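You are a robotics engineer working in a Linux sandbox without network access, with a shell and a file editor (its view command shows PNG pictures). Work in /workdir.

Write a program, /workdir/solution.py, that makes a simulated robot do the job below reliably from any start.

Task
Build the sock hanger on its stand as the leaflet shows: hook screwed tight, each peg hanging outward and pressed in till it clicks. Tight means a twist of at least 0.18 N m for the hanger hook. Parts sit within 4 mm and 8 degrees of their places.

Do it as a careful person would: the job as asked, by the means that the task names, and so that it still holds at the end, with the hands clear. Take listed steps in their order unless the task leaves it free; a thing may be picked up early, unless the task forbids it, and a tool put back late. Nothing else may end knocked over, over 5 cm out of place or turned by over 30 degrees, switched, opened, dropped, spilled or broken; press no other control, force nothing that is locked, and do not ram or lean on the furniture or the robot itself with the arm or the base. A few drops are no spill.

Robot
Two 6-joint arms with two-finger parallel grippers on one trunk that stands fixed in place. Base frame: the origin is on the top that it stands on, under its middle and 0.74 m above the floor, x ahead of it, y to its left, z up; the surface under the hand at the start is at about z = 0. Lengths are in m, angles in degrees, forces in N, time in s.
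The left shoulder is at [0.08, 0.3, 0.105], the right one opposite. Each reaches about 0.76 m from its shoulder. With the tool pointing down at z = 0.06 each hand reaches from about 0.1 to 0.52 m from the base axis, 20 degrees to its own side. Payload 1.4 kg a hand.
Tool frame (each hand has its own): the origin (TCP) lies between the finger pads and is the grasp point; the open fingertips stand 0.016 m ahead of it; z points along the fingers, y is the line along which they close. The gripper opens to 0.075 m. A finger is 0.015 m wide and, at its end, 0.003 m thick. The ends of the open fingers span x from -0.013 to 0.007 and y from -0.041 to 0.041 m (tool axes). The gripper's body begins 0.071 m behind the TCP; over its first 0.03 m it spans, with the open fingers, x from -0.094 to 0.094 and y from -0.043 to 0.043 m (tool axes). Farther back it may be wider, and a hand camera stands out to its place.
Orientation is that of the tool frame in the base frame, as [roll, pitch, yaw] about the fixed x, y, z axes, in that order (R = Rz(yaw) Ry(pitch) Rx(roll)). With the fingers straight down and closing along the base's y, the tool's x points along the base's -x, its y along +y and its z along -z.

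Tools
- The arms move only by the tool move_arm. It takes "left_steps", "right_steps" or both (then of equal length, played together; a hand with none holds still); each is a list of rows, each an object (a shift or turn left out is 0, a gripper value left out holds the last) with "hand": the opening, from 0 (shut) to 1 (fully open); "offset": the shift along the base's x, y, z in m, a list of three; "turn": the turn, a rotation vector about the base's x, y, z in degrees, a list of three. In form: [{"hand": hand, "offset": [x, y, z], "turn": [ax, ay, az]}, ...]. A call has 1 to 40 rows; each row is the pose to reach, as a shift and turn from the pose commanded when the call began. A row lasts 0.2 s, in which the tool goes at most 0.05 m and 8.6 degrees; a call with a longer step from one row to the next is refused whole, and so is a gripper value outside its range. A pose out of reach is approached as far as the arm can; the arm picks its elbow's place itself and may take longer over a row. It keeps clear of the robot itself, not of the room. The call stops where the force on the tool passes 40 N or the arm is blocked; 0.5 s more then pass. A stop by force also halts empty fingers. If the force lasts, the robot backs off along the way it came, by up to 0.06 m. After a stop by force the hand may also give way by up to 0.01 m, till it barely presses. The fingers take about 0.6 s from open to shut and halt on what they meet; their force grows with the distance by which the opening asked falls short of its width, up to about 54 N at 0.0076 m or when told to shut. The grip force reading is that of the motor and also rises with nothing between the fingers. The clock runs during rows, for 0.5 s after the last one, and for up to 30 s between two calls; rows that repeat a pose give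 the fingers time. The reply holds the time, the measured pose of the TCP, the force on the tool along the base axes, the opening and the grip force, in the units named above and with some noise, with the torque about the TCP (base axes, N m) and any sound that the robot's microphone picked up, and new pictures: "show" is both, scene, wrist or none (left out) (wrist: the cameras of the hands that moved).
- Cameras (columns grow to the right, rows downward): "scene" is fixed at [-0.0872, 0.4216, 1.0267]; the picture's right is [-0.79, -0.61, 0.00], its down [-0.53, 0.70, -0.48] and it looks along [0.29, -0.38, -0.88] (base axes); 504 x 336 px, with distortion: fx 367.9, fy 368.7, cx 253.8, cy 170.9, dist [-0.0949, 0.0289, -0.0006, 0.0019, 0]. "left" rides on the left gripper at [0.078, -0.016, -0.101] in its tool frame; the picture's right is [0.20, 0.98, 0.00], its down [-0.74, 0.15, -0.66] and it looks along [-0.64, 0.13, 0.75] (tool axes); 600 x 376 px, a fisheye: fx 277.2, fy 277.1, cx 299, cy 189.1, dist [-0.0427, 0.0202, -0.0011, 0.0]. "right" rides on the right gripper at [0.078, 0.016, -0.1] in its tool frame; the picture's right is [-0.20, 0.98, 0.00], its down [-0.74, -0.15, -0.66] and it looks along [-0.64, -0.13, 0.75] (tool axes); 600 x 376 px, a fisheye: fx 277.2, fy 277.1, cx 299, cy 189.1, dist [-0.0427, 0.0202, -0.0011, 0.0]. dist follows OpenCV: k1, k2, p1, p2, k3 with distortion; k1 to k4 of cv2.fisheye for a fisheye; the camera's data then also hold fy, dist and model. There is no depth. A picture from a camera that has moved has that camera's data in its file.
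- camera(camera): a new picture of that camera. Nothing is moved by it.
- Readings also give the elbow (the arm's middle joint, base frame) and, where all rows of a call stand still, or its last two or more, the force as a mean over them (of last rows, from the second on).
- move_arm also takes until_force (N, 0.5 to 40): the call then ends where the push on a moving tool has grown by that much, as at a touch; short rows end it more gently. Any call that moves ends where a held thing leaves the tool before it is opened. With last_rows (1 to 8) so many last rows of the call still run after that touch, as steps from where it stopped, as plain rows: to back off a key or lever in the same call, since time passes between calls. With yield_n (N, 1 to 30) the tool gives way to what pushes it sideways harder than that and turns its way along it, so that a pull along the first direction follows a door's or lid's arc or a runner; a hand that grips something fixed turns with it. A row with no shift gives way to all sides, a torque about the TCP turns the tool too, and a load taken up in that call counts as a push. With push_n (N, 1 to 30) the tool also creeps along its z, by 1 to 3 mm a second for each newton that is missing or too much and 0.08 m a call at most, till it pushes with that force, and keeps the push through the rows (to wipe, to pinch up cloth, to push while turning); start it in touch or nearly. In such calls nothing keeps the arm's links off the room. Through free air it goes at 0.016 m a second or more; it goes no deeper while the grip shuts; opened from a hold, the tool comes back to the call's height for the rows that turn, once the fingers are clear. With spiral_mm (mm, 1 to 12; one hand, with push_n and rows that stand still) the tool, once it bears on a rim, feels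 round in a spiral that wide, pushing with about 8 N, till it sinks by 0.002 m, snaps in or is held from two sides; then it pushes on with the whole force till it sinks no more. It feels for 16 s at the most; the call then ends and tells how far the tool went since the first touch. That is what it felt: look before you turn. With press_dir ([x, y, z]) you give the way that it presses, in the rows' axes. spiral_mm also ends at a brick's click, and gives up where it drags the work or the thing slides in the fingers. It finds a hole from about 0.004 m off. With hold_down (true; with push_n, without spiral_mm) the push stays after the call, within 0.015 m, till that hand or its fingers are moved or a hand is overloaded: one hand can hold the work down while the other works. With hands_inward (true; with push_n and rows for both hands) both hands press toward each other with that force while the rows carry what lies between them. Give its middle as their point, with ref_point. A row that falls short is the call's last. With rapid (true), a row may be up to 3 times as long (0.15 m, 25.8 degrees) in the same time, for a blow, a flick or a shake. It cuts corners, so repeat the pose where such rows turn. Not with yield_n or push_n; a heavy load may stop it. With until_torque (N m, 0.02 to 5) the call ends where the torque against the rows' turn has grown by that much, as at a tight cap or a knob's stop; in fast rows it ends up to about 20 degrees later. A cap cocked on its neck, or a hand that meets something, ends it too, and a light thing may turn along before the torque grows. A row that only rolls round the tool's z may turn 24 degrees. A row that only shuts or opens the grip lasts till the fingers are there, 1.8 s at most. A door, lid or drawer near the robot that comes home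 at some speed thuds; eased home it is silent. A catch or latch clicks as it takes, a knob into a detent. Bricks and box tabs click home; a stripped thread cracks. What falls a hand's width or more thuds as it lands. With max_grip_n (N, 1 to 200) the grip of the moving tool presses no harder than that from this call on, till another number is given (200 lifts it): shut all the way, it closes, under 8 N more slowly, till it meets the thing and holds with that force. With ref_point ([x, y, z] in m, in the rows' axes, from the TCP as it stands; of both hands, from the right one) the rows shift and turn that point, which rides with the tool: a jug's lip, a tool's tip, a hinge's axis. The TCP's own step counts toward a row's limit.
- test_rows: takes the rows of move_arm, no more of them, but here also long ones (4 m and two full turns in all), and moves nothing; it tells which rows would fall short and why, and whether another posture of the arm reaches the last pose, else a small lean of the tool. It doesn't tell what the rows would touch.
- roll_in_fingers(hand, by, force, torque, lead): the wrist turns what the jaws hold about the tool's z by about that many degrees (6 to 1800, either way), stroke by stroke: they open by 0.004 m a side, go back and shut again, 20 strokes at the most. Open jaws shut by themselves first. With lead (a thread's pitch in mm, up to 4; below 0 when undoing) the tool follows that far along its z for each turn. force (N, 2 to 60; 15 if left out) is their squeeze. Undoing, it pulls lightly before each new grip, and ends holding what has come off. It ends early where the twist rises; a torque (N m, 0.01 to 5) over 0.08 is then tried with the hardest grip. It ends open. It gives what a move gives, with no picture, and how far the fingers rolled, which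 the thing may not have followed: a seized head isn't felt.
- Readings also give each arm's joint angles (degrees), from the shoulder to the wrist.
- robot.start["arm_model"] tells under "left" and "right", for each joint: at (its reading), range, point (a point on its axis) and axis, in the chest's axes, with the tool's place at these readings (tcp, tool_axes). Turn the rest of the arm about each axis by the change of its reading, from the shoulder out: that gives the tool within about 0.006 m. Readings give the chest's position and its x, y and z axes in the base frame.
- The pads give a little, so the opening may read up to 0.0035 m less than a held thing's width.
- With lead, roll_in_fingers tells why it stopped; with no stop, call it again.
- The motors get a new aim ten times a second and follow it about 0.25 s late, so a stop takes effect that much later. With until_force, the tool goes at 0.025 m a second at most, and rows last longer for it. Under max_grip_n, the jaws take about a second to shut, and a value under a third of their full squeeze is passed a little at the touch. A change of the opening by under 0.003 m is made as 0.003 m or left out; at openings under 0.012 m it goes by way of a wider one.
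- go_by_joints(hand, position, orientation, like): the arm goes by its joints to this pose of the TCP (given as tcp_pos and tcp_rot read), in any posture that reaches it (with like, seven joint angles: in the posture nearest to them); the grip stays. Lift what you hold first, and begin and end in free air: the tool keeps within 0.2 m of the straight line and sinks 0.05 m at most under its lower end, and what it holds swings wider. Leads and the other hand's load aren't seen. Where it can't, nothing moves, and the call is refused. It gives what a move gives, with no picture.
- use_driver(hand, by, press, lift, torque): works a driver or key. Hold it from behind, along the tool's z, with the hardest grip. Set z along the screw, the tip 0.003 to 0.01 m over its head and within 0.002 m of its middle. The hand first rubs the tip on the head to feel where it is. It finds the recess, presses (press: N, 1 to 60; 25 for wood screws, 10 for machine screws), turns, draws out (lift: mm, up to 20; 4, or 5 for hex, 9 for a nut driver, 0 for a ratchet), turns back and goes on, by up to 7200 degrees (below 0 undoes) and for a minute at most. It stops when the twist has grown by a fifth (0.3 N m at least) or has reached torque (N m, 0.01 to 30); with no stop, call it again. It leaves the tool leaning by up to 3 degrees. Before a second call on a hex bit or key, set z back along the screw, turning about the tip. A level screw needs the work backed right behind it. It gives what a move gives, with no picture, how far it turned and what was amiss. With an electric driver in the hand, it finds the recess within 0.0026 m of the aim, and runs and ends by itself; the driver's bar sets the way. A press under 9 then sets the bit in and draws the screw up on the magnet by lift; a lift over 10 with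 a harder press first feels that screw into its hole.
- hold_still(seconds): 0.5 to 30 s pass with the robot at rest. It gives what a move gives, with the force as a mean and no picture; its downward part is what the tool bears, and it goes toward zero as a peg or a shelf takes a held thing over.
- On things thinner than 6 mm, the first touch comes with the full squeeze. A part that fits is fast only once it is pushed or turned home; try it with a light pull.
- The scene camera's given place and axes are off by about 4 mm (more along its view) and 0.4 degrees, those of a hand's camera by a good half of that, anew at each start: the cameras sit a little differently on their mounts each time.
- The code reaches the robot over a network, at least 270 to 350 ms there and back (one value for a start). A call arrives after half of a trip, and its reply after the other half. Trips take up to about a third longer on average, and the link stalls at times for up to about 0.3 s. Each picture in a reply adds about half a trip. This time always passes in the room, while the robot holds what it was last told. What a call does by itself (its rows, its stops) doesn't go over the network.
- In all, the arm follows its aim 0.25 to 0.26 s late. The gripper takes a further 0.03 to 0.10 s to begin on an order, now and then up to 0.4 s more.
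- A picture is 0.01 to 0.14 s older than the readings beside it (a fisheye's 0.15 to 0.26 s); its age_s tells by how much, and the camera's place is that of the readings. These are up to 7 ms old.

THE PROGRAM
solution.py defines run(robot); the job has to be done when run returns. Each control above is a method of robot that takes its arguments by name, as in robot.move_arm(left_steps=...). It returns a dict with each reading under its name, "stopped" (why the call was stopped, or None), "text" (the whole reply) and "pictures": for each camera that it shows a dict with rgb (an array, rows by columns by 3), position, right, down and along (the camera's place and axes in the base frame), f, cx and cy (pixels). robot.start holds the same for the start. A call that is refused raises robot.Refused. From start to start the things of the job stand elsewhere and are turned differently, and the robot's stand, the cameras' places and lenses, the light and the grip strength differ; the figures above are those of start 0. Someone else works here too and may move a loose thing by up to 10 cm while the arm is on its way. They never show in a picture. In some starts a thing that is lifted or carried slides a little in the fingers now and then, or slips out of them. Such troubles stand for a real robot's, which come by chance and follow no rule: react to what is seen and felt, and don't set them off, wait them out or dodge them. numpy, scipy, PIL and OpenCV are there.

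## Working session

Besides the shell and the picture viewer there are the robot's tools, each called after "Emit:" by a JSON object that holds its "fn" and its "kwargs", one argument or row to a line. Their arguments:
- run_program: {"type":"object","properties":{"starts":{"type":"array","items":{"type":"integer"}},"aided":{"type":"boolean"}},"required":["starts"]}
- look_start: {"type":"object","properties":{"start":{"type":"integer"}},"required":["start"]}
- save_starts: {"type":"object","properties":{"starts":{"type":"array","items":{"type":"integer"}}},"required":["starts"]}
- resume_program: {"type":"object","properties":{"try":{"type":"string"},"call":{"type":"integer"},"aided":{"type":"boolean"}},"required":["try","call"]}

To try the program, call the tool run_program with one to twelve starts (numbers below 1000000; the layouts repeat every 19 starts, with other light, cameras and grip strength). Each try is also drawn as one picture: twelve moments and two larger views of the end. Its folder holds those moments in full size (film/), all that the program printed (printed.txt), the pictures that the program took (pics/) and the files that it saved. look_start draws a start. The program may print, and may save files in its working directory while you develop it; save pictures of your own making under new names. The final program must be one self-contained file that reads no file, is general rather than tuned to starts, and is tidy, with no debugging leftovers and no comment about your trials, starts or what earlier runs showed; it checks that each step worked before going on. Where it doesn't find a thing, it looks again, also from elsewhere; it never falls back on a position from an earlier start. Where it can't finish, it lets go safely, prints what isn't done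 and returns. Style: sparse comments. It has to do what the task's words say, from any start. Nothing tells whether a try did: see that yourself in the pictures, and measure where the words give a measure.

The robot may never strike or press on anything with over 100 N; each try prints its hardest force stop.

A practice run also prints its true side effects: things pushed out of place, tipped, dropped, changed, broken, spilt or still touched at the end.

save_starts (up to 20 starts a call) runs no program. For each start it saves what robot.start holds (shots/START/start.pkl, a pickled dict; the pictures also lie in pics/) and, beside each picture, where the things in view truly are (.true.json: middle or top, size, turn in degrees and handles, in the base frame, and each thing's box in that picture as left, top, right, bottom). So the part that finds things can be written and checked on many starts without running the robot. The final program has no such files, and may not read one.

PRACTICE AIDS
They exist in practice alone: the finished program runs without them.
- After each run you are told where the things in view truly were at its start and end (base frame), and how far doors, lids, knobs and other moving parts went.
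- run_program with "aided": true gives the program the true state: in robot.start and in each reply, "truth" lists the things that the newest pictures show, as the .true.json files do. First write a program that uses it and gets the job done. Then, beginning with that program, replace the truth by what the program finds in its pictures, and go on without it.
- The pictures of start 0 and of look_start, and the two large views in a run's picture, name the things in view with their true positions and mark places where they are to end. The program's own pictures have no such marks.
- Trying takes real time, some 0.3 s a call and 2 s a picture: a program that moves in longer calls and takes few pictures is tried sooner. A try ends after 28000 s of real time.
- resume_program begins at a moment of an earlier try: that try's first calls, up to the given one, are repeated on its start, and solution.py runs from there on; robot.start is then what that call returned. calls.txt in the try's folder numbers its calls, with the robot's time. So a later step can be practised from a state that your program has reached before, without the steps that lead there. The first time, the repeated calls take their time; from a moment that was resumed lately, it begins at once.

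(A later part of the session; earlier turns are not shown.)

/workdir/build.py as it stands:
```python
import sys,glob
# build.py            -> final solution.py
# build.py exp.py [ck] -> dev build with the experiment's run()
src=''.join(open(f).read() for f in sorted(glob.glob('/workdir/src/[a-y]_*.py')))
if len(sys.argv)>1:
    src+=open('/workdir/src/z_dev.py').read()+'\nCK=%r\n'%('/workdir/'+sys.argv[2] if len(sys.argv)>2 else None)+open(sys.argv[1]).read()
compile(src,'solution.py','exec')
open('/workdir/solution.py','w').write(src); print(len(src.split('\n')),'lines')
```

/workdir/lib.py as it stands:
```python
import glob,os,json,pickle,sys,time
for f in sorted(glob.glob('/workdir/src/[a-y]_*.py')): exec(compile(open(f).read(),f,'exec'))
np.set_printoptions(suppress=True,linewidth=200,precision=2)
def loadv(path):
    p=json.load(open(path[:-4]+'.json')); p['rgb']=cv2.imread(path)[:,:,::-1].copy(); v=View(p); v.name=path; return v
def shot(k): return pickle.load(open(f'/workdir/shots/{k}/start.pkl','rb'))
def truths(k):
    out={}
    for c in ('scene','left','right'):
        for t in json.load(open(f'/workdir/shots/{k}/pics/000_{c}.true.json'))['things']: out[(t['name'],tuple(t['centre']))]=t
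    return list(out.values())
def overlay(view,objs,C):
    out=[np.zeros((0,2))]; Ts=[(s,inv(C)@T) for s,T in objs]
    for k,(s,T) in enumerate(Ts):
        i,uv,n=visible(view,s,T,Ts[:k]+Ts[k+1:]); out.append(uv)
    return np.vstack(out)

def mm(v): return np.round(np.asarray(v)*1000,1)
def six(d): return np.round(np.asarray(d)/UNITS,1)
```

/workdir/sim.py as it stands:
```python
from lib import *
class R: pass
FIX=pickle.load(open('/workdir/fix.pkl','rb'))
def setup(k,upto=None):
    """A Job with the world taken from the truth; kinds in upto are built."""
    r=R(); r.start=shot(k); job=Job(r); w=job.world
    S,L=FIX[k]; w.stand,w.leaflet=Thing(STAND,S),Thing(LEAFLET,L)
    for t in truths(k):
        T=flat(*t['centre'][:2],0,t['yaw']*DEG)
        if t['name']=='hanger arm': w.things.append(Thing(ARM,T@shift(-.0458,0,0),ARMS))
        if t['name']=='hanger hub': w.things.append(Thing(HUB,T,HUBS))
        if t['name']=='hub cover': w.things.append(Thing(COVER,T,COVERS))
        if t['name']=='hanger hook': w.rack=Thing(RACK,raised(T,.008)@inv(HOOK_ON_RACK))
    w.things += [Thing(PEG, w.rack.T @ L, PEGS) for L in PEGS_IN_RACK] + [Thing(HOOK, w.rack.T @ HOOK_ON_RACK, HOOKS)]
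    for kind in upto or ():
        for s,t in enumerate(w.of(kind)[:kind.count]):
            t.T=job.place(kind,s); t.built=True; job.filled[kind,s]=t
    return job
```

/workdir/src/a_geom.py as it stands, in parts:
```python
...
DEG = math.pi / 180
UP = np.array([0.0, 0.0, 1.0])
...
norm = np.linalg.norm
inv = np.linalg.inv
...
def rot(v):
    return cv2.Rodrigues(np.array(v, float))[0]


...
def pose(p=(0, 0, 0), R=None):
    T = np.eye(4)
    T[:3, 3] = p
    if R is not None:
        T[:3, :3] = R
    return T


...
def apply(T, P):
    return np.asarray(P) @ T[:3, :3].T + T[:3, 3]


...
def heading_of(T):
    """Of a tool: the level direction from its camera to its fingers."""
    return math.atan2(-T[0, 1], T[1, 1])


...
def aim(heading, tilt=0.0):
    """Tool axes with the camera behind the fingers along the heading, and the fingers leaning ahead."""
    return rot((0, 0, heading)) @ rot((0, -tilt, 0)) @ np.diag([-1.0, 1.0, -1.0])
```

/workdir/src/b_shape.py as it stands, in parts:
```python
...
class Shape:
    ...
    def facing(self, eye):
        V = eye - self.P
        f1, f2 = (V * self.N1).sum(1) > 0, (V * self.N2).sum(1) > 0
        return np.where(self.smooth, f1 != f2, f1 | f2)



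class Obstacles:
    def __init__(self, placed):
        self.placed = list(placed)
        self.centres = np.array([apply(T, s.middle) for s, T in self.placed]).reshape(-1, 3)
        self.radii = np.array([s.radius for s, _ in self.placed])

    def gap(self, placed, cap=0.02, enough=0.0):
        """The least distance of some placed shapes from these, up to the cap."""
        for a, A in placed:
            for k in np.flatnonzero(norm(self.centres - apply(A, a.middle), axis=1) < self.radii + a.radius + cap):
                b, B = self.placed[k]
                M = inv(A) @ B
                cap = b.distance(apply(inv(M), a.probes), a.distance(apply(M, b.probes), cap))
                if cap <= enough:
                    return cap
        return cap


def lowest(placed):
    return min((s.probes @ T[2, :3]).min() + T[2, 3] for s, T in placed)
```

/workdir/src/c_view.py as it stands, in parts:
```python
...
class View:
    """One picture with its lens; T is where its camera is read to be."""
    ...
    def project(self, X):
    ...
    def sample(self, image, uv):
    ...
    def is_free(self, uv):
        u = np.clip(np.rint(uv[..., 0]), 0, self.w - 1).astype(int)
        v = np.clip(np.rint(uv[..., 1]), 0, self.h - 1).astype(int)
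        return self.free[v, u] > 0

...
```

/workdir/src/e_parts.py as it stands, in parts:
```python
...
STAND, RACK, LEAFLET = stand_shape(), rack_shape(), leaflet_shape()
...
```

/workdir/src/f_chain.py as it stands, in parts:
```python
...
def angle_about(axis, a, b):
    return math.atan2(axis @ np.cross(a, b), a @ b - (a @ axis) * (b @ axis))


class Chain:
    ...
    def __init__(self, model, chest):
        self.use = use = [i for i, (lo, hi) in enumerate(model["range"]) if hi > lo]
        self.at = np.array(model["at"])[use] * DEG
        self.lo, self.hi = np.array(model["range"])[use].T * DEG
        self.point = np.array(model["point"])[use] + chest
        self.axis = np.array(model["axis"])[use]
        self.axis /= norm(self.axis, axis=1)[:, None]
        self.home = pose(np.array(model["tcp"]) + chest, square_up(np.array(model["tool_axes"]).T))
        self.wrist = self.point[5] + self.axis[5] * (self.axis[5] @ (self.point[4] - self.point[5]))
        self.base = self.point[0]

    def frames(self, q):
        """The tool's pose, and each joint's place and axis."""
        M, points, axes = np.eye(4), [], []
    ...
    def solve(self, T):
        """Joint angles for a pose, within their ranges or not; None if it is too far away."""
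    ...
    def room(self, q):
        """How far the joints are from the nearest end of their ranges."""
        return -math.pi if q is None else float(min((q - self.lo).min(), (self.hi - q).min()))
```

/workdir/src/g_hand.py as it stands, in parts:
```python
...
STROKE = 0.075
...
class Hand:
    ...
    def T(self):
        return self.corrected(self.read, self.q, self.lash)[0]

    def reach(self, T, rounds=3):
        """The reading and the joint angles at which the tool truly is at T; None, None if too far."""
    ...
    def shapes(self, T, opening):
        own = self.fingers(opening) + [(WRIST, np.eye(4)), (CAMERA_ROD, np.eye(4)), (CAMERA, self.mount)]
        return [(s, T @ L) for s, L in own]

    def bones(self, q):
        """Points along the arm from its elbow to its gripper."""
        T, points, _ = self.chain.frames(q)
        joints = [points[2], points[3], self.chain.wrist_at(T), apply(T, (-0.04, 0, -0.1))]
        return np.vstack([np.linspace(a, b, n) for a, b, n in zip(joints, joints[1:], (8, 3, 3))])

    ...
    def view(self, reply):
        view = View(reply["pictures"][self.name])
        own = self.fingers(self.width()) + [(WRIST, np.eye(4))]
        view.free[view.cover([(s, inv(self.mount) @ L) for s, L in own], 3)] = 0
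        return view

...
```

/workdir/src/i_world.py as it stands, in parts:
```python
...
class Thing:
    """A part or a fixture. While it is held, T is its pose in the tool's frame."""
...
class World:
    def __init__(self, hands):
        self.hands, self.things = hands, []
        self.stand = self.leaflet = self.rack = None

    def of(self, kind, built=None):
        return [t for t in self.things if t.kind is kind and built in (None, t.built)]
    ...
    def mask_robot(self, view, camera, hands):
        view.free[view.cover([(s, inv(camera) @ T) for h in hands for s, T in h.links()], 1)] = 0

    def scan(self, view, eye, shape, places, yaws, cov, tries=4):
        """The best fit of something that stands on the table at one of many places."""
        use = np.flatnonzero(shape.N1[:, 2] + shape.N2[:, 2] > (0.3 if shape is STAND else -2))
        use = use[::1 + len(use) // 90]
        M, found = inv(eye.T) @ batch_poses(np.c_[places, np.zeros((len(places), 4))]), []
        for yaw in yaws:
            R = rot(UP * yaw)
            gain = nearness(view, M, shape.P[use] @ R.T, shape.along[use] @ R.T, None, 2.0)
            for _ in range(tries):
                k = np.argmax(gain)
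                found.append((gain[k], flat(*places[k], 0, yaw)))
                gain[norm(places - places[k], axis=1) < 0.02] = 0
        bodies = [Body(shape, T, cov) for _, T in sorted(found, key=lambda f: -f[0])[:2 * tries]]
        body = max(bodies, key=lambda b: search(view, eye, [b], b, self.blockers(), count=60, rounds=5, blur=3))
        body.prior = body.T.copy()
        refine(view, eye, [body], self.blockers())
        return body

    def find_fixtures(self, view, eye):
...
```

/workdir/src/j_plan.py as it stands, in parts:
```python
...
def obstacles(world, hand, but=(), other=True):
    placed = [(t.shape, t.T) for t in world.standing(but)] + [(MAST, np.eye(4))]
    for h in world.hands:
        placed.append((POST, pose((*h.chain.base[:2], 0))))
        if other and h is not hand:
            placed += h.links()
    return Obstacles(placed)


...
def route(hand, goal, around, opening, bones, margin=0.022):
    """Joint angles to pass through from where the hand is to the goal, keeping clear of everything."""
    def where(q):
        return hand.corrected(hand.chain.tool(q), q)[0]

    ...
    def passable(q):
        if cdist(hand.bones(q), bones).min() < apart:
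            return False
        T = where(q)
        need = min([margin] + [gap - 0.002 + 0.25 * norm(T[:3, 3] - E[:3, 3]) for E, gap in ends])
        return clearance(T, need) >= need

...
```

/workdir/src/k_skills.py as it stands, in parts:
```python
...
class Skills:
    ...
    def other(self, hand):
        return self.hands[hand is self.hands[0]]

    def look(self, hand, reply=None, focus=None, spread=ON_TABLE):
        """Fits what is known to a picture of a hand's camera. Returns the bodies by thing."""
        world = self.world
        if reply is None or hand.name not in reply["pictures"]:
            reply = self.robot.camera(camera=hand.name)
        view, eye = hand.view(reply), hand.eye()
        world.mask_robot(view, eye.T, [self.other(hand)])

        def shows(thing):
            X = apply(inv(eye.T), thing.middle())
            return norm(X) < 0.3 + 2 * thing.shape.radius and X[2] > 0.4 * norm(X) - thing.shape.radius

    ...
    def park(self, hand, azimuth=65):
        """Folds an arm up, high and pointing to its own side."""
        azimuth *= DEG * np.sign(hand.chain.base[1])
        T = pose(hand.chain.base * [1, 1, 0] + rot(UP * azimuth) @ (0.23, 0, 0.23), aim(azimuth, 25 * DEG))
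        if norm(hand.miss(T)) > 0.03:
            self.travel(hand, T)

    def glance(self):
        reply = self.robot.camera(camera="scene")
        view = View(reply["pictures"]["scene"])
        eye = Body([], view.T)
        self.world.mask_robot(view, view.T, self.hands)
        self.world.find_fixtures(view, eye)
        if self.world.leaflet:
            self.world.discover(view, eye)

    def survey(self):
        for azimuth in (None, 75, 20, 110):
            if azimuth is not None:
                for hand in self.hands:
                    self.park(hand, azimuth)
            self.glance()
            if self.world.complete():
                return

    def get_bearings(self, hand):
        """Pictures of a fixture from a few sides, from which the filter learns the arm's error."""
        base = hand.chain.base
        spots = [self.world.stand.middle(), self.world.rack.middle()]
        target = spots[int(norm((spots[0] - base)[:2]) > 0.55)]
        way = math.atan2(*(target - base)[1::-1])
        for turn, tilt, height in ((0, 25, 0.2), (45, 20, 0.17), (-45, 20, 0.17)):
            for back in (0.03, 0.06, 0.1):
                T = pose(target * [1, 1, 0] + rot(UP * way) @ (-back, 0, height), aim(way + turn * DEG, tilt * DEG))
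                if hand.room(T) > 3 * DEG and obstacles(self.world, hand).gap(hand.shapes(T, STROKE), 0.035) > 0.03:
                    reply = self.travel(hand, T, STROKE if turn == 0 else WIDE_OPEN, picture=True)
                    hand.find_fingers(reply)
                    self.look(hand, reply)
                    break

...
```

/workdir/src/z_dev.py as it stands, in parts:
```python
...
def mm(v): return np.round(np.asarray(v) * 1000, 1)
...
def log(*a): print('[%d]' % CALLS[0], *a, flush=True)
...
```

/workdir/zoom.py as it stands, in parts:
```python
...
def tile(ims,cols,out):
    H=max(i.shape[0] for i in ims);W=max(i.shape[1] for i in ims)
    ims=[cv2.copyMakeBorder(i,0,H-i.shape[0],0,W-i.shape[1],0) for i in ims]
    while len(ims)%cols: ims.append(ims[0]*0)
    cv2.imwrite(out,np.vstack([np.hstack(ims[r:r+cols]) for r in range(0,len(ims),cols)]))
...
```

Emit:
{"fn": "run_program", "kwargs": {
  "starts": [1,2]
}}

```text
start 1: the program crashed; ended at 69 s after 18 calls; force stops 0; side effects: none; picture: runs/013_start1/film.png
truly, at the start (base frame, m): hanger hub middle [0.285, -0.426, 0.031], turned -82.0 degrees; hub cover middle [0.456, -0.448, 0.009], turned -103.0 degrees; hanger arm middle [0.176, 0.227, 0.008], turned -95.0 degrees; hanger arm middle [0.257, 0.275, 0.008], turned -122.0 degrees; hanger arm middle [0.341, 0.246, 0.008], turned -62.0 degrees; hanger arm middle [0.437, 0.232, 0.008], turned -70.0 degrees; hanger arm middle [0.209, 0.412, 0.008], turned -98.0 degrees; hanger arm middle [0.273, 0.442, 0.008], turned -68.0 degrees; hanger arm middle [0.343, 0.459, 0.008], turned -96.0 degrees; hanger arm middle [0.414, 0.449, 0.008], turned -81.0 degrees; hanger hook middle [0.504, -0.288, 0.054], turned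 -97.0 degrees; sock peg middle [0.281, -0.216, 0.042], turned -97.0 degrees; sock peg middle [0.33, -0.222, 0.042], turned -97.0 degrees; sock peg middle [0.38, -0.228, 0.042], turned -97.0 degrees; sock peg middle [0.43, -0.233, 0.042], turned -97.0 degrees; sock peg middle [0.272, -0.288, 0.042], turned -97.0 degrees
truly, at the end (base frame, m): hanger hub middle [0.285, -0.426, 0.031], turned -82.0 degrees; hub cover middle [0.456, -0.448, 0.009], turned -103.0 degrees; hanger arm middle [0.176, 0.227, 0.008], turned -95.0 degrees; hanger arm middle [0.257, 0.275, 0.008], turned -122.0 degrees; hanger arm middle [0.341, 0.246, 0.008], turned -62.0 degrees; hanger arm middle [0.437, 0.232, 0.008], turned -70.0 degrees; hanger arm middle [0.209, 0.412, 0.008], turned -98.0 degrees; hanger arm middle [0.273, 0.442, 0.008], turned -68.0 degrees; hanger arm middle [0.343, 0.459, 0.008], turned -96.0 degrees; hanger arm middle [0.414, 0.449, 0.008], turned -81.0 degrees; hanger hook middle [0.504, -0.288, 0.054], turned -97.0 degrees; sock peg middle [0.281, -0.216, 0.042], turned -97.0 degrees; sock peg middle [0.38, -0.228, 0.042], turned -97.0 degrees; sock peg middle [0.43, -0.233, 0.042], turned -97.0 degrees; sock peg middle [0.272, -0.288, 0.042], turned -97.0 degrees; sock peg middle [0.322, -0.293, 0.042], turned -97.0 degrees
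[10] stand [390.1  79.7  44.8] 0 0.0
[10] leaf [621.4 129.6 132.2] -3 0.0
[10] rack [ 398.4 -266.3   13.6] -97 0.0
[10] hook [ 511.  -280.7   52.8] -97 0.8
[10] peg [ 288.5 -207.1   41.9] -97 0.8
[10] peg [ 338.1 -213.4   41.9] -97 0.8
[10] peg [ 387.7 -219.7   41.9] -97 0.8
[10] peg [ 437.3 -226.    41.9] -97 0.8
[10] peg [ 279.4 -278.6   41.9] -97 0.8
[10] peg [ 329.  -284.8   41.9] -97 0.8
[10] peg [ 378.6 -291.1   41.9] -97 0.8
[10] peg [ 428.2 -297.4   41.9] -97 0.8
[10] arm [352.5 257.6   7. ] -63 0.78
[10] arm [218.5 425.1   7.2] -101 0.54
[10] cover [ 462.6 -438.7    9.2] -2 0.92
[10] arm [427.4 463.5   7.1] -82 0.77
[10] arm [283.8 455.7   7.2] -68 0.79
[10] arm [448.1 243.2   7.4] -72 0.72
[10] arm [355.1 473.1   7.3] -97 0.72
[10] arm [266.9 286.    7.3] -123 0.77
[10] arm [185.7 239.7   7.2] -95 0.66
[10] hub [ 291.1 -416.8   31. ] 53 0.83
[13] look left eye [-8.4  5.4 -3.6 -2.4 -4.1  0.6] stand:0.90/728 leaf:0.63/188 rack:0.69/763 0.4s
[14] look left eye [ 1.2 -1.3  1.6  0.8 -0.3 -0. ] stand:0.86/844 leaf:0.65/129 rack:0.93/71 0.2s
[15] look left eye [-0.8 -0.7  1.1 -0.5  0.1  0.4] stand:0.85/885 leaf:0.53/94 rack:0.68/484 0.2s
[17] look right eye [  6.  -13.3  10.2   0.4   5.3  -0.1] stand:0.88/877 leaf:0.59/157 0.4s
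[18] look right eye [ 2.1 -3.6 -1.4 -1.   0.2  0.2] stand:0.88/1016 leaf:0.41/122 0.4s
Traceback (most recent call last):
  File "solution.py", line 2007, in run
    for h in job.hands: job.get_bearings(h); job.park(h)
                        ~~~~~~~~~~~~~~~~^^^
  File "solution.py", line 1470, in get_bearings
    reply = self.travel(hand, T, STROKE if turn == 0 else WIDE_OPEN, picture=True)
  File "solution.py", line 1413, in travel
    raise Trouble("a place is out of reach")
<run_path>.Trouble: a place is out of reach

start 2: the program crashed; ended at 12 s after 3 calls; force stops 0; side effects: none; picture: runs/013_start2/film.png
truly, at the start (base frame, m): hanger hub middle [0.196, -0.18, 0.031], turned -103.0 degrees; hub cover middle [0.429, -0.217, 0.009], turned -60.0 degrees; hanger arm middle [0.249, 0.478, 0.008], turned -82.0 degrees; hanger arm middle [0.312, 0.477, 0.008], turned -97.0 degrees; hanger arm middle [0.373, 0.465, 0.008], turned -73.0 degrees; hanger arm middle [0.457, 0.392, 0.008], turned -67.0 degrees; hanger arm middle [0.204, 0.555, 0.008], turned -93.0 degrees; hanger arm middle [0.286, 0.604, 0.008], turned -63.0 degrees; hanger arm middle [0.378, 0.593, 0.008], turned -85.0 degrees; hanger arm middle [0.539, 0.566, 0.008], turned -119.0 degrees; hanger hook middle [0.454, 0.009, 0.054], turned -119.0 degrees; sock peg middle [0.275, 0.16, 0.042], turned -119.0 degrees; sock peg middle [0.319, 0.136, 0.042], turned -119.0 degrees; sock peg middle [0.363, 0.112, 0.042], turned -119.0 degrees; sock peg middle [0.406, 0.088, 0.042], turned -119.0 degrees; sock peg middle [0.24, 0.097, 0.042], turned -119.0 degrees
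truly, at the end (base frame, m): hanger hub middle [0.196, -0.18, 0.031], turned -103.0 degrees; hub cover middle [0.429, -0.217, 0.009], turned -60.0 degrees; hanger arm middle [0.249, 0.478, 0.008], turned -82.0 degrees; hanger arm middle [0.312, 0.477, 0.008], turned -97.0 degrees; hanger arm middle [0.373, 0.465, 0.008], turned -73.0 degrees; hanger arm middle [0.457, 0.392, 0.008], turned -67.0 degrees; hanger arm middle [0.204, 0.555, 0.008], turned -93.0 degrees; hanger arm middle [0.286, 0.604, 0.008], turned -63.0 degrees; hanger arm middle [0.378, 0.593, 0.008], turned -85.0 degrees; hanger arm middle [0.539, 0.566, 0.008], turned -119.0 degrees; hanger hook middle [0.454, 0.009, 0.054], turned -119.0 degrees; sock peg middle [0.275, 0.16, 0.042], turned -119.0 degrees; sock peg middle [0.319, 0.136, 0.042], turned -119.0 degrees; sock peg middle [0.363, 0.112, 0.042], turned -119.0 degrees; sock peg middle [0.406, 0.088, 0.042], turned -119.0 degrees; sock peg middle [0.24, 0.097, 0.042], turned -119.0 degrees
[3]     move_arm stopped: stopped in row 7 (right hand): the arm was blocked (forearm on something outside); the commanded pose is now the measured one ['the right forearm leant on something, up to 13 N', 'stops so far: 1', 'stopped in row 7 (right hand): the arm was blocked (forearm on something outside); the commanded pose is now the measured one']
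Traceback (most recent call last):
  File "solution.py", line 2004, in run
    job.survey()
    ~~~~~~~~~~^^
  File "solution.py", line 1455, in survey
    self.park(hand, azimuth)
    ~~~~~~~~~^^^^^^^^^^^^^^^
  File "solution.py", line 1440, in park
    self.travel(hand, T)
    ~~~~~~~~~~~^^^^^^^^^
  File "solution.py", line 1431, in travel
    raise Trouble(f"the {hand.name} arm was stopped: {reply['stopped']}")
<run_path>.Trouble: the right arm was stopped: stopped in row 7 (right hand): the arm was blocked (forearm on something outside); the commanded pose is now the measured one
```

View /workdir/runs/013_start2/film.png

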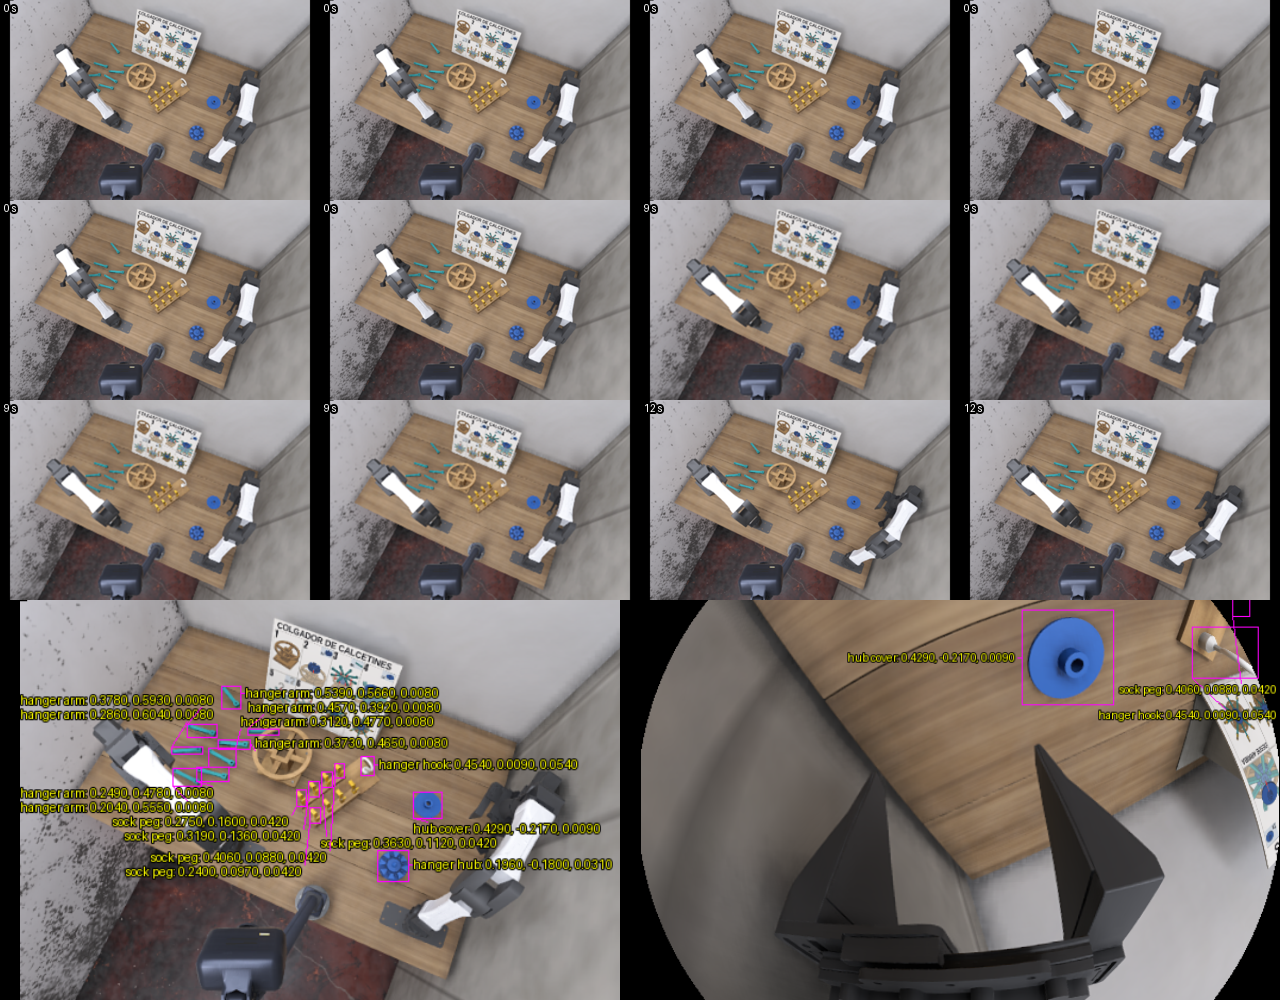

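```bash
cd /workdir && cat > t25.py <<'E'
from sim import *
from zoom import tile
ims=[]
for k in range(19):
    v=View(shot(k)['pictures']['scene'])
    ys,xs=np.meshgrid(np.arange(1.05,-0.85,-.006),np.arange(.95,-.2,-.006))
    uv=v.project(apply(inv(v.T),np.stack([xs,ys,0*xs],-1)))
    im=v.sample(v.rgb,uv)[:,:,::-1].copy(); im[(uv[...,0]<0)|(uv[...,0]>503)|(uv[...,1]<0)|(uv[...,1]>335)]=0
    for y in np.arange(-.8,1.01,.2):
        u=int((1.05-y)/.006); cv2.line(im,(u,0),(u,191),(0,255,255) if abs(y)<.01 else (0,140,0)); cv2.putText(im,'%.1f'%y,(u-10,10),0,.3,(255,255,255))
    for x in (0,.4,.8): u=int((.95-x)/.006); cv2.line(im,(0,u),(320,u),(0,140,0))
    cv2.putText(im,str(k),(3,185),0,.5,(0,255,255)); ims.append(im)
tile(ims,5,'v/a.png')
E
python3 t25.py
```

```text
(no output)
```

View /workdir/v/a.png

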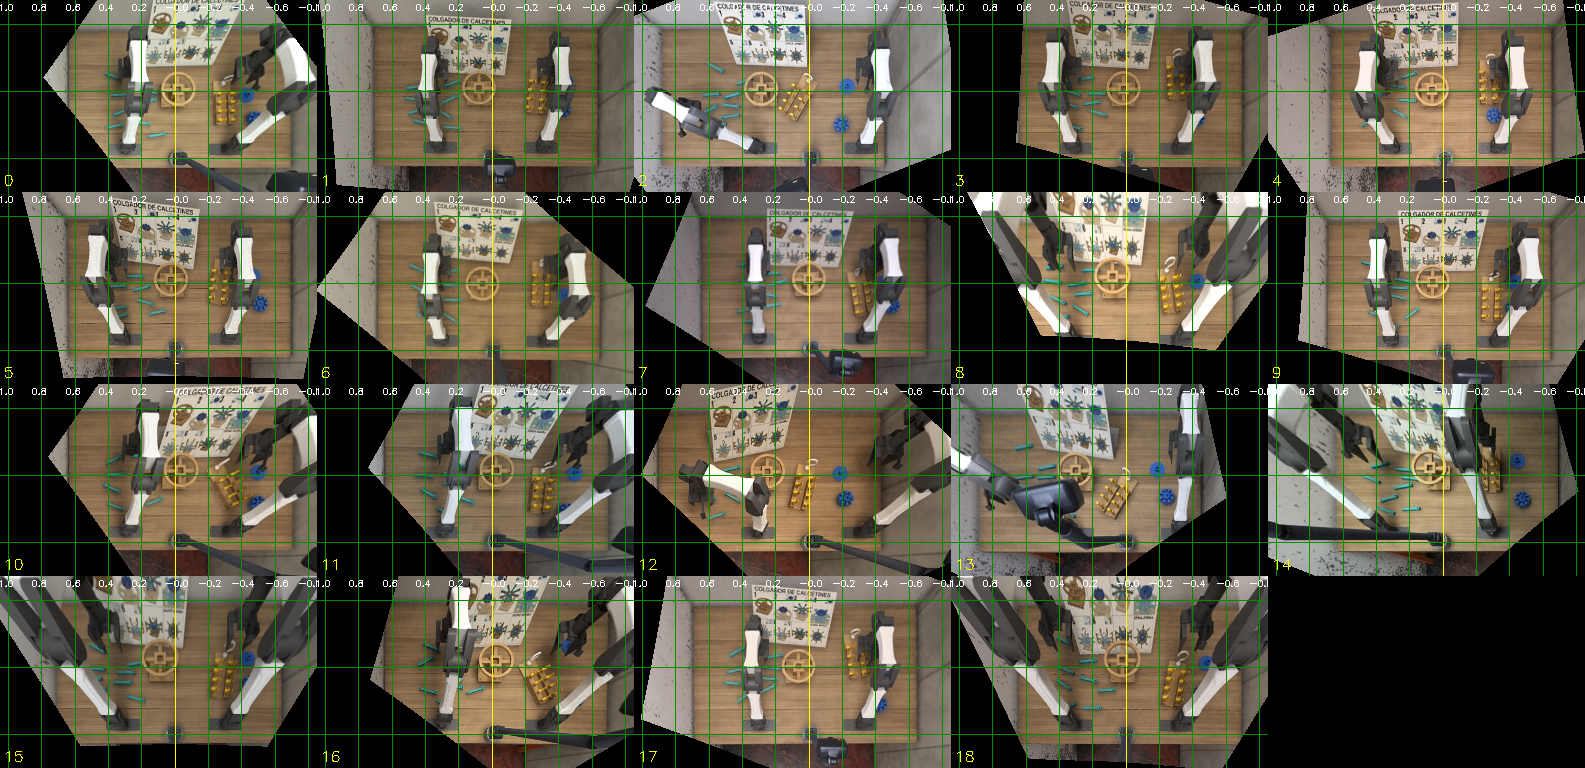

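```bash
cd /workdir && python3 - <<'E'
def sub(f,a,b,n=1):
    s=open(f).read(); assert s.count(a)>=1,(f,a); open(f,'w').write(s.replace(a,b) if n==0 else s.replace(a,b,n))
sub('src/i_world.py','''        self.stand = self.leaflet = self.rack = None
''','''        self.stand = self.leaflet = self.rack = None
        self.sides = np.array([-0.42, 0.42])
''')
sub('src/i_world.py','''    def scan(self, view''','''    def find_sides(self, view):
        """How far the table is seen to go to the right and to the left; a wall may stand there."""
        x, y = np.mgrid[0.0:0.7:0.01, -1.0:1.0:0.005]
        uv = view.project(apply(inv(view.T), np.stack([x, y, 0 * x], -1)))
        r, g, b = np.log(view.sample(view.soft, uv) + 6).transpose(2, 0, 1)
        free = view.is_free(uv)
        middle = free & (np.abs(y) < 0.3) & (x < 0.45)
        wood = free & (np.abs(r - b - np.median((r - b)[middle])) < 0.15) & (np.abs(r - g - np.median((r - g)[middle])) < 0.07)
        table = y[0][wood.sum(0) >= np.maximum(5, 0.35 * free.sum(0))]
        if len(table):
            self.sides = np.array([min(self.sides[0], table.min()), max(self.sides[1], table.max())])

    def scan(self, view''')
sub('src/k_skills.py','''        self.world.find_fixtures(view, eye)
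''','''        self.world.find_sides(view)
        self.world.find_fixtures(view, eye)
''')
E
cat > t26.py <<'E'
from sim import *
for k in range(19):
    job=setup(k); w=job.world; v=View(job.robot.start['pictures']['scene']); w.mask_robot(v,v.T,job.hands); w.find_sides(v)
    print(k,w.sides,w.sides-w.stand.T[1,3],[mm(h.read[:3,3]) for h in job.hands], mm(v.T[:3,3]))
h=job.hands[0]
for r,z,t in ((.23,.23,25),(.2,.25,30),(.25,.25,30),(.18,.2,15)):
    q=h.chain.solve(pose((.08+r,.3,z),aim(0,t*DEG))); print(r,z,t,h.chain.room(q)/DEG,mm(h.chain.frames(q)[1][2:4]).tolist())
print(h.chain.lo/DEG,h.chain.hi/DEG,h.chain.at/DEG)
for q3 in range(0,181,20):
    q=h.chain.at.copy(); q[2]=q3*DEG; P=h.chain.frames(q)[1]; print(q3,norm(P[3]-P[1]).round(3),end='; ')
E
python3 t26.py
```

```text
0 [-0.69  0.64] [-0.71  0.61] [array([396.2, 297.4, 114.1]), array([ 397.8, -297.2,  120.9])] [ -87.2  421.6 1026.7]
1 [-0.63  0.71] [-0.71  0.63] [array([399.3, 297.6, 110.1]), array([ 398.4, -296.5,  120.5])] [-193.5   61.  1467.3]
2 [-0.45  0.88] [-0.71  0.62] [array([187.8, 627.6, 114.6]), array([ 397.5, -296.8,  121.4])] [ -41.6  -60.3 1144.3]
3 [-0.69  0.64] [-0.71  0.62] [array([397.5, 296.8, 112.9]), array([ 397.7, -296.7,  119.4])] [-101.9   25.2 1127. ]
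4 [-0.65  0.67] [-0.71  0.61] [array([396. , 296.4, 113.4]), array([ 397.7, -297.4,  120.4])] [ -44.7  -37.9 1116.6]
5 [-0.69  0.64] [-0.71  0.61] [array([398.1, 296.8, 121.6]), array([ 397.6, -297.6,  124. ])] [ -93.   -57.7 1164.7]
6 [-0.65  0.68] [-0.71  0.61] [array([397.7, 297.1, 113.5]), array([ 397.9, -296.7,  120.7])] [  63.9  139.3 1212.3]
7 [-0.7   0.64] [-0.72  0.62] [array([394.1, 296.7, 112.8]), array([ 397.8, -297.4,  119.4])] [-177.3  234.9 1468. ]
8 [-0.64  0.54] [-0.71  0.47] [array([394.5, 297.2, 114.2]), array([ 397.7, -297.1,  120.7])] [-80.1  -7.1 643.9]
9 [-0.64  0.69] [-0.71  0.62] [array([396.5, 296.7, 114. ]), array([ 397.4, -297.6,  120.8])] [-104.3  121.7 1160.7]
10 [-0.7   0.64] [-0.71  0.62] [array([397.7, 299. , 123.2]), array([ 399.1, -296.8,  126.4])] [-104.9  491.4  993.1]
11 [-0.69  0.64] [-0.71  0.62] [array([397.9, 296.9, 123.8]), array([ 399.1, -297.3,  125.9])] [-175.8  488.5 1004.9]
12 [-0.43  0.9 ] [-0.71  0.62] [array([187.3, 627. , 113.2]), array([ 398.1, -297. ,  120.7])] [-139.5  589.2 1010.3]
13 [-0.44  0.88] [-0.71  0.62] [array([186.8, 627.8, 105.3]), array([ 398.6, -297.2,  118.5])] [-284.9 -194.7  971.2]
14 [-0.69  0.64] [-0.71  0.62] [array([397.1, 297. , 113.9]), array([ 397.7, -297. ,  120.8])] [-280.6 -538.6  854. ]
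15 [-0.64  0.71] [-0.72  0.62] [array([397. , 297.2, 112.7]), array([ 397.8, -296.9,  119.6])] [-85.6  -0.3 635.5]
16 [-0.69  0.64] [-0.7   0.62] [array([398.9, 297.2, 119. ]), array([ 397.1, -296.8,  121.9])] [-246.3  429.4  931.1]
17 [-0.65  0.69] [-0.72  0.62] [array([397.6, 297.3, 105.5]), array([ 398.4, -297.1,  118.5])] [-170.1  159.6 1498.2]
18 [-0.69  0.64] [-0.71  0.62] [array([396.9, 297.2, 126.3]), array([ 399.2, -297.3,  126.1])] [-93.9  -4.2 626.5]
0.23 0.23 25 12.25756623887255 [[18.8, 299.8, 361.8], [248.3, 300.0, 466.4]]
0.2 0.25 30 10.710667680531872 [[-18.2, 299.8, 350.0], [197.9, 300.0, 480.1]]
0.25 0.25 30 14.115523468745257 [[24.5, 299.8, 363.1], [247.9, 300.0, 480.1]]
0.18 0.2 15 6.829973018741637 [[3.1, 299.8, 357.6], [240.3, 300.0, 443.5]]
[-148.  -88.    2.  -88.    2. -118.] [173. 118. 175.  88. 178. 118.] [ 0.36 25.97 72.56 82.86 89.92  0.44]
0 0.513; 20 0.516; 40 0.503; 60 0.475; 80 0.432; 100 0.377; 120 0.31; 140 0.234; 160 0.15; 180 0.063; 
```

```bash
cd /workdir && python3 - <<'E'
def sub(f,a,b,n=1):
    s=open(f).read(); assert s.count(a)>=1,(f,a); open(f,'w').write(s.replace(a,b) if n==0 else s.replace(a,b,n))
sub('src/f_chain.py','''        self.base = self.point[0]
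''','''        self.base = self.point[0]
        bend = angle_about(self.axis[1], *np.diff(self.point[1:4], axis=0))
        self.lo[2] = max(self.lo[2], self.at[2] - bend + 16 * DEG)
''')
sub('src/b_shape.py','''        return np.where(self.smooth, f1 != f2, f1 | f2)



class Obstacles:
    def __init__(self, placed):
        self.placed = list(placed)
''','''        return np.where(self.smooth, f1 != f2, f1 | f2)


class Obstacles:
    """Placed shapes, and walls at the two sides."""

    def __init__(self, placed, sides=(-9.0, 9.0)):
        self.placed, self.sides = list(placed), sides
''')
sub('src/b_shape.py','''        for a, A in placed:
            for k in np.flatnonzero(norm(self.centres - apply(A, a.middle), axis=1) < self.radii + a.radius + cap):
''','''        for a, A in placed:
            middle = apply(A, a.middle)
            if self.off_walls(middle[1]) < a.radius + cap:
                cap = min(cap, self.off_walls(apply(A, a.probes)[:, 1]))
            for k in np.flatnonzero(norm(self.centres - middle, axis=1) < self.radii + a.radius + cap):
''')
sub('src/b_shape.py','''    def gap(self, placed''','''    def off_walls(self, y):
        return min(np.min(y) - self.sides[0], self.sides[1] - np.max(y))

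    def gap(self, placed''')
sub('src/b_shape.py','for s, T in placed)\n','for s, T in placed)\n\n')
sub('src/j_plan.py','return Obstacles(placed)','return Obstacles(placed, world.sides + [0.01, -0.01])')
sub('src/j_plan.py','''        if cdist(hand.bones(q), bones).min() < apart:
''','''        own = hand.bones(q)
        if cdist(own, bones).min() < apart or around.off_walls(own[:, 1]) < 0.045:
''')
sub('src/k_skills.py','''        """Folds an arm up, high and pointing to its own side."""
        azimuth *= DEG * np.sign(hand.chain.base[1])
        T = pose(hand.chain.base * [1, 1, 0] + rot(UP * azimuth) @ (0.23, 0, 0.23), aim(azimuth, 25 * DEG))
''','''        """Folds an arm up, high and pointing to its own side as far as the wall allows."""
        walls = Obstacles([], self.world.sides)
        for way in np.arange(azimuth, -40, -5) * DEG * np.sign(hand.chain.base[1]):
            T = pose(hand.chain.base * [1, 1, 0] + rot(UP * way) @ (0.23, 0, 0.23), aim(way, 25 * DEG))
            if walls.gap(hand.shapes(T, STROKE), 0.05) > 0.045:
                break
''')
sub('src/k_skills.py','for azimuth in (None, 75, 20, 110):','for azimuth in (None, 75, 20, -15):')
sub('sim.py','w.stand,w.leaflet=Thing(STAND,S),Thing(LEAFLET,L)','w.stand,w.leaflet=Thing(STAND,S),Thing(LEAFLET,L); w.sides=S[1,3]+np.array([-.71,.62])')
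sub('src/k_skills.py','''        spots = [self.world.stand.middle(), self.world.rack.middle()]
''','''        spots = [self.world.stand.middle(), self.world.rack.middle()]
''')
E
cat > t27.py <<'E'
from sim import *
for k in (0,1,2,12):
    job=setup(k); w=job.world
    for h in job.hands:
        job.travel=lambda hand,T,*a,**kw: print(k,hand.name,mm(T[:3,3]),round(heading_of(T)/DEG),round(hand.room(T)/DEG),len(route(hand,hand.reach(T)[1],obstacles(w,hand),.075,job.other(hand).bones(job.other(hand).q))))
        job.park(h); job.park(h,-15)
print(h.chain.lo/DEG)
E
python3 t27.py; python3 build.py exp/e5.py
```

```text
0 left [157.4 508.3 230. ] 65 11 2
0 left [282.4 240.3 230. ] -15 11 2
0 right [ 157.4 -508.7  230. ] -65 11 2
0 right [ 282.4 -240.7  230. ] 15 11 2
1 left [157.1 508.5 230. ] 65 11 2
1 left [282.1 240.5 230. ] -15 11 2
1 right [ 174.9 -499.2  230. ] -60 11 2
1 right [ 282.1 -240.5  230. ] 15 11 2
2 left [157.3 508.6 230. ] 65 11 2
2 left [282.3 240.6 230. ] -15 11 2
2 right [ 289.2 -319.9  230. ] -5 11 2
2 right [ 282.3 -240.4  230. ] 15 11 2
12 left [157.1 508.5 230. ] 65 11 2
12 left [282.1 240.5 230. ] -15 11 2
12 right [ 289.9 -300.   230. ] 0 11 2
12 right [ 282.1 -240.5  230. ] 15 11 2
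[-148.    -88.     29.75  -88.      2.   -118.  ]
2057 lines
```

Emit:
{"fn": "run_program", "kwargs": {
  "starts": [1,2]
}}

```text
start 1: the program crashed; ended at 66 s after 18 calls; force stops 0; side effects: none; picture: runs/014_start1/film.png
truly, at the start (base frame, m): hanger hub middle [0.285, -0.426, 0.031], turned -82.0 degrees; hub cover middle [0.456, -0.448, 0.009], turned -103.0 degrees; hanger arm middle [0.176, 0.227, 0.008], turned -95.0 degrees; hanger arm middle [0.257, 0.275, 0.008], turned -122.0 degrees; hanger arm middle [0.341, 0.246, 0.008], turned -62.0 degrees; hanger arm middle [0.437, 0.232, 0.008], turned -70.0 degrees; hanger arm middle [0.209, 0.412, 0.008], turned -98.0 degrees; hanger arm middle [0.273, 0.442, 0.008], turned -68.0 degrees; hanger arm middle [0.343, 0.459, 0.008], turned -96.0 degrees; hanger arm middle [0.414, 0.449, 0.008], turned -81.0 degrees; hanger hook middle [0.504, -0.288, 0.054], turned -97.0 degrees; sock peg middle [0.281, -0.216, 0.042], turned -97.0 degrees; sock peg middle [0.33, -0.222, 0.042], turned -97.0 degrees; sock peg middle [0.38, -0.228, 0.042], turned -97.0 degrees; sock peg middle [0.43, -0.233, 0.042], turned -97.0 degrees; sock peg middle [0.272, -0.288, 0.042], turned -97.0 degrees
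truly, at the end (base frame, m): hanger hub middle [0.285, -0.426, 0.031], turned -82.0 degrees; hub cover middle [0.456, -0.448, 0.009], turned -103.0 degrees; hanger arm middle [0.176, 0.227, 0.008], turned -95.0 degrees; hanger arm middle [0.257, 0.275, 0.008], turned -122.0 degrees; hanger arm middle [0.341, 0.246, 0.008], turned -62.0 degrees; hanger arm middle [0.437, 0.232, 0.008], turned -70.0 degrees; hanger arm middle [0.209, 0.412, 0.008], turned -98.0 degrees; hanger arm middle [0.273, 0.442, 0.008], turned -68.0 degrees; hanger arm middle [0.343, 0.459, 0.008], turned -96.0 degrees; hanger arm middle [0.414, 0.449, 0.008], turned -81.0 degrees; hanger hook middle [0.504, -0.288, 0.054], turned -97.0 degrees; sock peg middle [0.281, -0.216, 0.042], turned -97.0 degrees; sock peg middle [0.38, -0.228, 0.042], turned -97.0 degrees; sock peg middle [0.43, -0.233, 0.042], turned -97.0 degrees; sock peg middle [0.372, -0.299, 0.042], turned -97.0 degrees; sock peg middle [0.421, -0.305, 0.042], turned -97.0 degrees
[10] stand [390.1  79.7  44.8] 0 0.0
[10] leaf [621.4 129.6 132.2] -3 0.0
[10] rack [ 398.4 -266.4   13.6] -97 0.0
[10] hook [ 511.  -280.7   52.8] -97 0.8
[10] peg [ 288.5 -207.1   41.9] -97 0.8
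[10] peg [ 338.1 -213.4   41.9] -97 0.8
[10] peg [ 387.7 -219.7   41.9] -97 0.8
[10] peg [ 437.3 -226.    41.9] -97 0.8
[10] peg [ 279.4 -278.6   41.9] -97 0.8
[10] peg [ 329.  -284.9   41.9] -97 0.8
[10] peg [ 378.6 -291.1   41.9] -97 0.8
[10] peg [ 428.2 -297.4   41.9] -97 0.8
[10] arm [352.5 257.6   7. ] -63 0.78
[10] arm [218.5 425.1   7.2] -101 0.54
[10] cover [ 462.3 -438.7    9. ] 20 0.91
[10] arm [427.1 463.8   7.2] -83 0.81
[10] arm [283.7 456.    7.2] -68 0.8
[10] arm [448.1 243.2   7.4] -72 0.73
[10] arm [355.  473.1   7.3] -96 0.72
[10] arm [267.6 287.    7.4] -122 0.81
[10] hub [ 290.6 -415.1   31. ] 4 0.39
[10] arm [185.6 239.5   7.4] -97 0.75
[13] look left eye [-8.6  5.2 -3.5 -2.4 -4.2  0.7] stand:0.90/722 leaf:0.66/188 rack:0.68/763 0.4s
[14] look left eye [ 1.2 -1.5  1.5  0.7 -0.2 -0. ] stand:0.86/843 leaf:0.65/128 rack:0.96/68 0.2s
[15] look left eye [-0.4 -0.9  1.  -0.5  0.3  0.4] stand:0.84/886 leaf:0.63/94 rack:0.68/481 0.2s
[17] look right eye [  4.6 -13.1   9.2   0.4   5.2   0. ] stand:0.86/968 leaf:0.64/154 rack:0.74/13 0.4s
[18] look right eye [ 2.8 -2.3 -1.3 -1.1  0.2  0.1] stand:0.88/1018 leaf:0.43/123 0.2s
Traceback (most recent call last):
  File "solution.py", line 2035, in run
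    for h in job.hands: job.get_bearings(h); job.park(h)
                        ~~~~~~~~~~~~~~~~^^^
  File "solution.py", line 1498, in get_bearings
    reply = self.travel(hand, T, STROKE if turn == 0 else WIDE_OPEN, picture=True)
  File "solution.py", line 1437, in travel
    raise Trouble("a place is out of reach")
<run_path>.Trouble: a place is out of reach

start 2: the program crashed; ended at 247 s after 91 calls; force stops 0; side effects: none; picture: runs/014_start2/film.png
truly, at the start (base frame, m): hanger hub middle [0.196, -0.18, 0.031], turned -103.0 degrees; hub cover middle [0.429, -0.217, 0.009], turned -60.0 degrees; hanger arm middle [0.249, 0.478, 0.008], turned -82.0 degrees; hanger arm middle [0.312, 0.477, 0.008], turned -97.0 degrees; hanger arm middle [0.373, 0.465, 0.008], turned -73.0 degrees; hanger arm middle [0.457, 0.392, 0.008], turned -67.0 degrees; hanger arm middle [0.204, 0.555, 0.008], turned -93.0 degrees; hanger arm middle [0.286, 0.604, 0.008], turned -63.0 degrees; hanger arm middle [0.378, 0.593, 0.008], turned -85.0 degrees; hanger arm middle [0.539, 0.566, 0.008], turned -119.0 degrees; hanger hook middle [0.454, 0.009, 0.054], turned -119.0 degrees; sock peg middle [0.275, 0.16, 0.042], turned -119.0 degrees; sock peg middle [0.319, 0.136, 0.042], turned -119.0 degrees; sock peg middle [0.363, 0.112, 0.042], turned -119.0 degrees; sock peg middle [0.406, 0.088, 0.042], turned -119.0 degrees; sock peg middle [0.24, 0.097, 0.042], turned -119.0 degrees
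truly, at the end (base frame, m): hanger hub middle [0.249, 0.359, 0.031], turned -134.0 degrees; hub cover middle [0.429, -0.217, 0.009], turned -60.0 degrees; hanger arm middle [0.249, 0.478, 0.008], turned -82.0 degrees; hanger arm middle [0.312, 0.477, 0.008], turned -97.0 degrees; hanger arm middle [0.373, 0.465, 0.008], turned -73.0 degrees; hanger arm middle [0.457, 0.392, 0.008], turned -67.0 degrees; hanger arm middle [0.204, 0.555, 0.008], turned -93.0 degrees; hanger arm middle [0.286, 0.604, 0.008], turned -63.0 degrees; hanger arm middle [0.378, 0.593, 0.008], turned -85.0 degrees; hanger arm middle [0.539, 0.566, 0.008], turned -119.0 degrees; hanger hook middle [0.454, 0.009, 0.054], turned -119.0 degrees; sock peg middle [0.275, 0.16, 0.042], turned -119.0 degrees; sock peg middle [0.319, 0.136, 0.042], turned -119.0 degrees; sock peg middle [0.363, 0.112, 0.042], turned -119.0 degrees; sock peg middle [0.406, 0.088, 0.042], turned -119.0 degrees; sock peg middle [0.24, 0.097, 0.042], turned -119.0 degrees
0. -0.2 -0.1 0. -0.1] 0.2s
[71]    part off [-1.7  0.4 17.7  0.3 -0.2 -0.1] tip 17.7 F [-4.   0.8 -3.8] M [-0.02 -0.07 -0.04] lag [3.1 1.3 0.6]
[74] look left eye [-0.2  0.5 -0.  -0.1  0.  -0. ] stand:0.85/524 leaf:0.82/104 *hub:0.76/591[ 0.1 -0. -0.2 -0. -0.  0.1] 0.2s
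[74]    part off [ 0.8  0.1 14.8  0.  -0.3  0.1] tip 14.8 F [ 1.4 -0.2  4.2] M [-0.01  0.17 -0.03] lag [-1.6 -0.7 -6. ]
[74]    wiggle
[75] look left eye [ 0.  -0.3  0.   0.1  0.   0.1] stand:0.85/518 leaf:0.78/104 *hub:0.75/591[ 0.1 -0. -0.1 -0. -0.1 -0. ] 0.2s
[75]    part off [ 3.4  0.5 14.8  0.1 -1.4  0.4] tip 14.8 F [-1.8  0.7  2. ] M [-0.01  0.02  0.03] lag [-3.2 -0.8 -5.3]
[75] TROUBLE the hub does not go in
[77] look left eye [ 1.2 -1.8  1.   0.2  0.1  0.2] stand:0.72/586 leaf:0.52/116 rack:0.85/236 peg:0.33/319 peg:0.32/265 peg:0.37/231 peg:0.59/186 *hub:0.76/593[ 0.1 -0.1 -0.3 -0.1 -0. -0. ] 0.3s
[82] look left eye [ 0.4 -0.3  0.2 -0.1 -0.1 -0.1] stand:0.76/661 leaf:0.56/120 rack:0.88/230 peg:0.74/320 peg:0.75/265 peg:0.66/256 peg:0.65/202 hub:0.78/724[-0.1 -0.3 -0.1 -0.1 0.1 0.3] 0.3s
[82]    released hub [224.2 269.3   0.6] yaw 0.2 tilt 0.1
[82] PLAN hub [224.2 269.3  31. ] left [0, 0, 34]/300/25 slot 0 
[83] look left eye [-0.8 -0.8  0.7  0.  -0.  -0. ] stand:0.76/828 leaf:0.67/107 rack:0.78/480 peg:0.70/321 peg:0.70/261 peg:0.61/243 peg:0.64/8 peg:0.67/64 hub:0.05/572[-0.7 -1.2 0.  0. -0. -0.4] 0.3s
[83] TROUBLE the hub is not where it was
[91] complete False
[91] CHECKPOINT hub real 393s sim None
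Traceback (most recent call last):
  File "solution.py", line 2037, in run
    for kind in (HUBS,ARMS,COVERS,HOOKS): build(job,kind)
                                          ~~~~~^^^^^^^^^^
  File "solution.py", line 1997, in build
    try: job.step(kind)
         ~~~~~~~~^^^^^^
  File "solution.py", line 1741, in step
    slots = {k: self.goals(kind, k) for k in range(kind.count) if (kind, k) not in self.filled}
                ~~~~~~~~~~^^^^^^^^^
  File "solution.py", line 1684, in goals
    return [(self.place(kind, slot) @ V, extra) for V, extra in self.variants(kind)]
             ~~~~~~~~~~^^^^^^^^^^^^
  File "solution.py", line 1667, in place
    hub = self.filled[HUBS, 0].T
          ~~~~~~~~~~~^^^^^^^^^
KeyError: (<<run_path>.Kind object at 0x7f3ceffca350>, 0)
```

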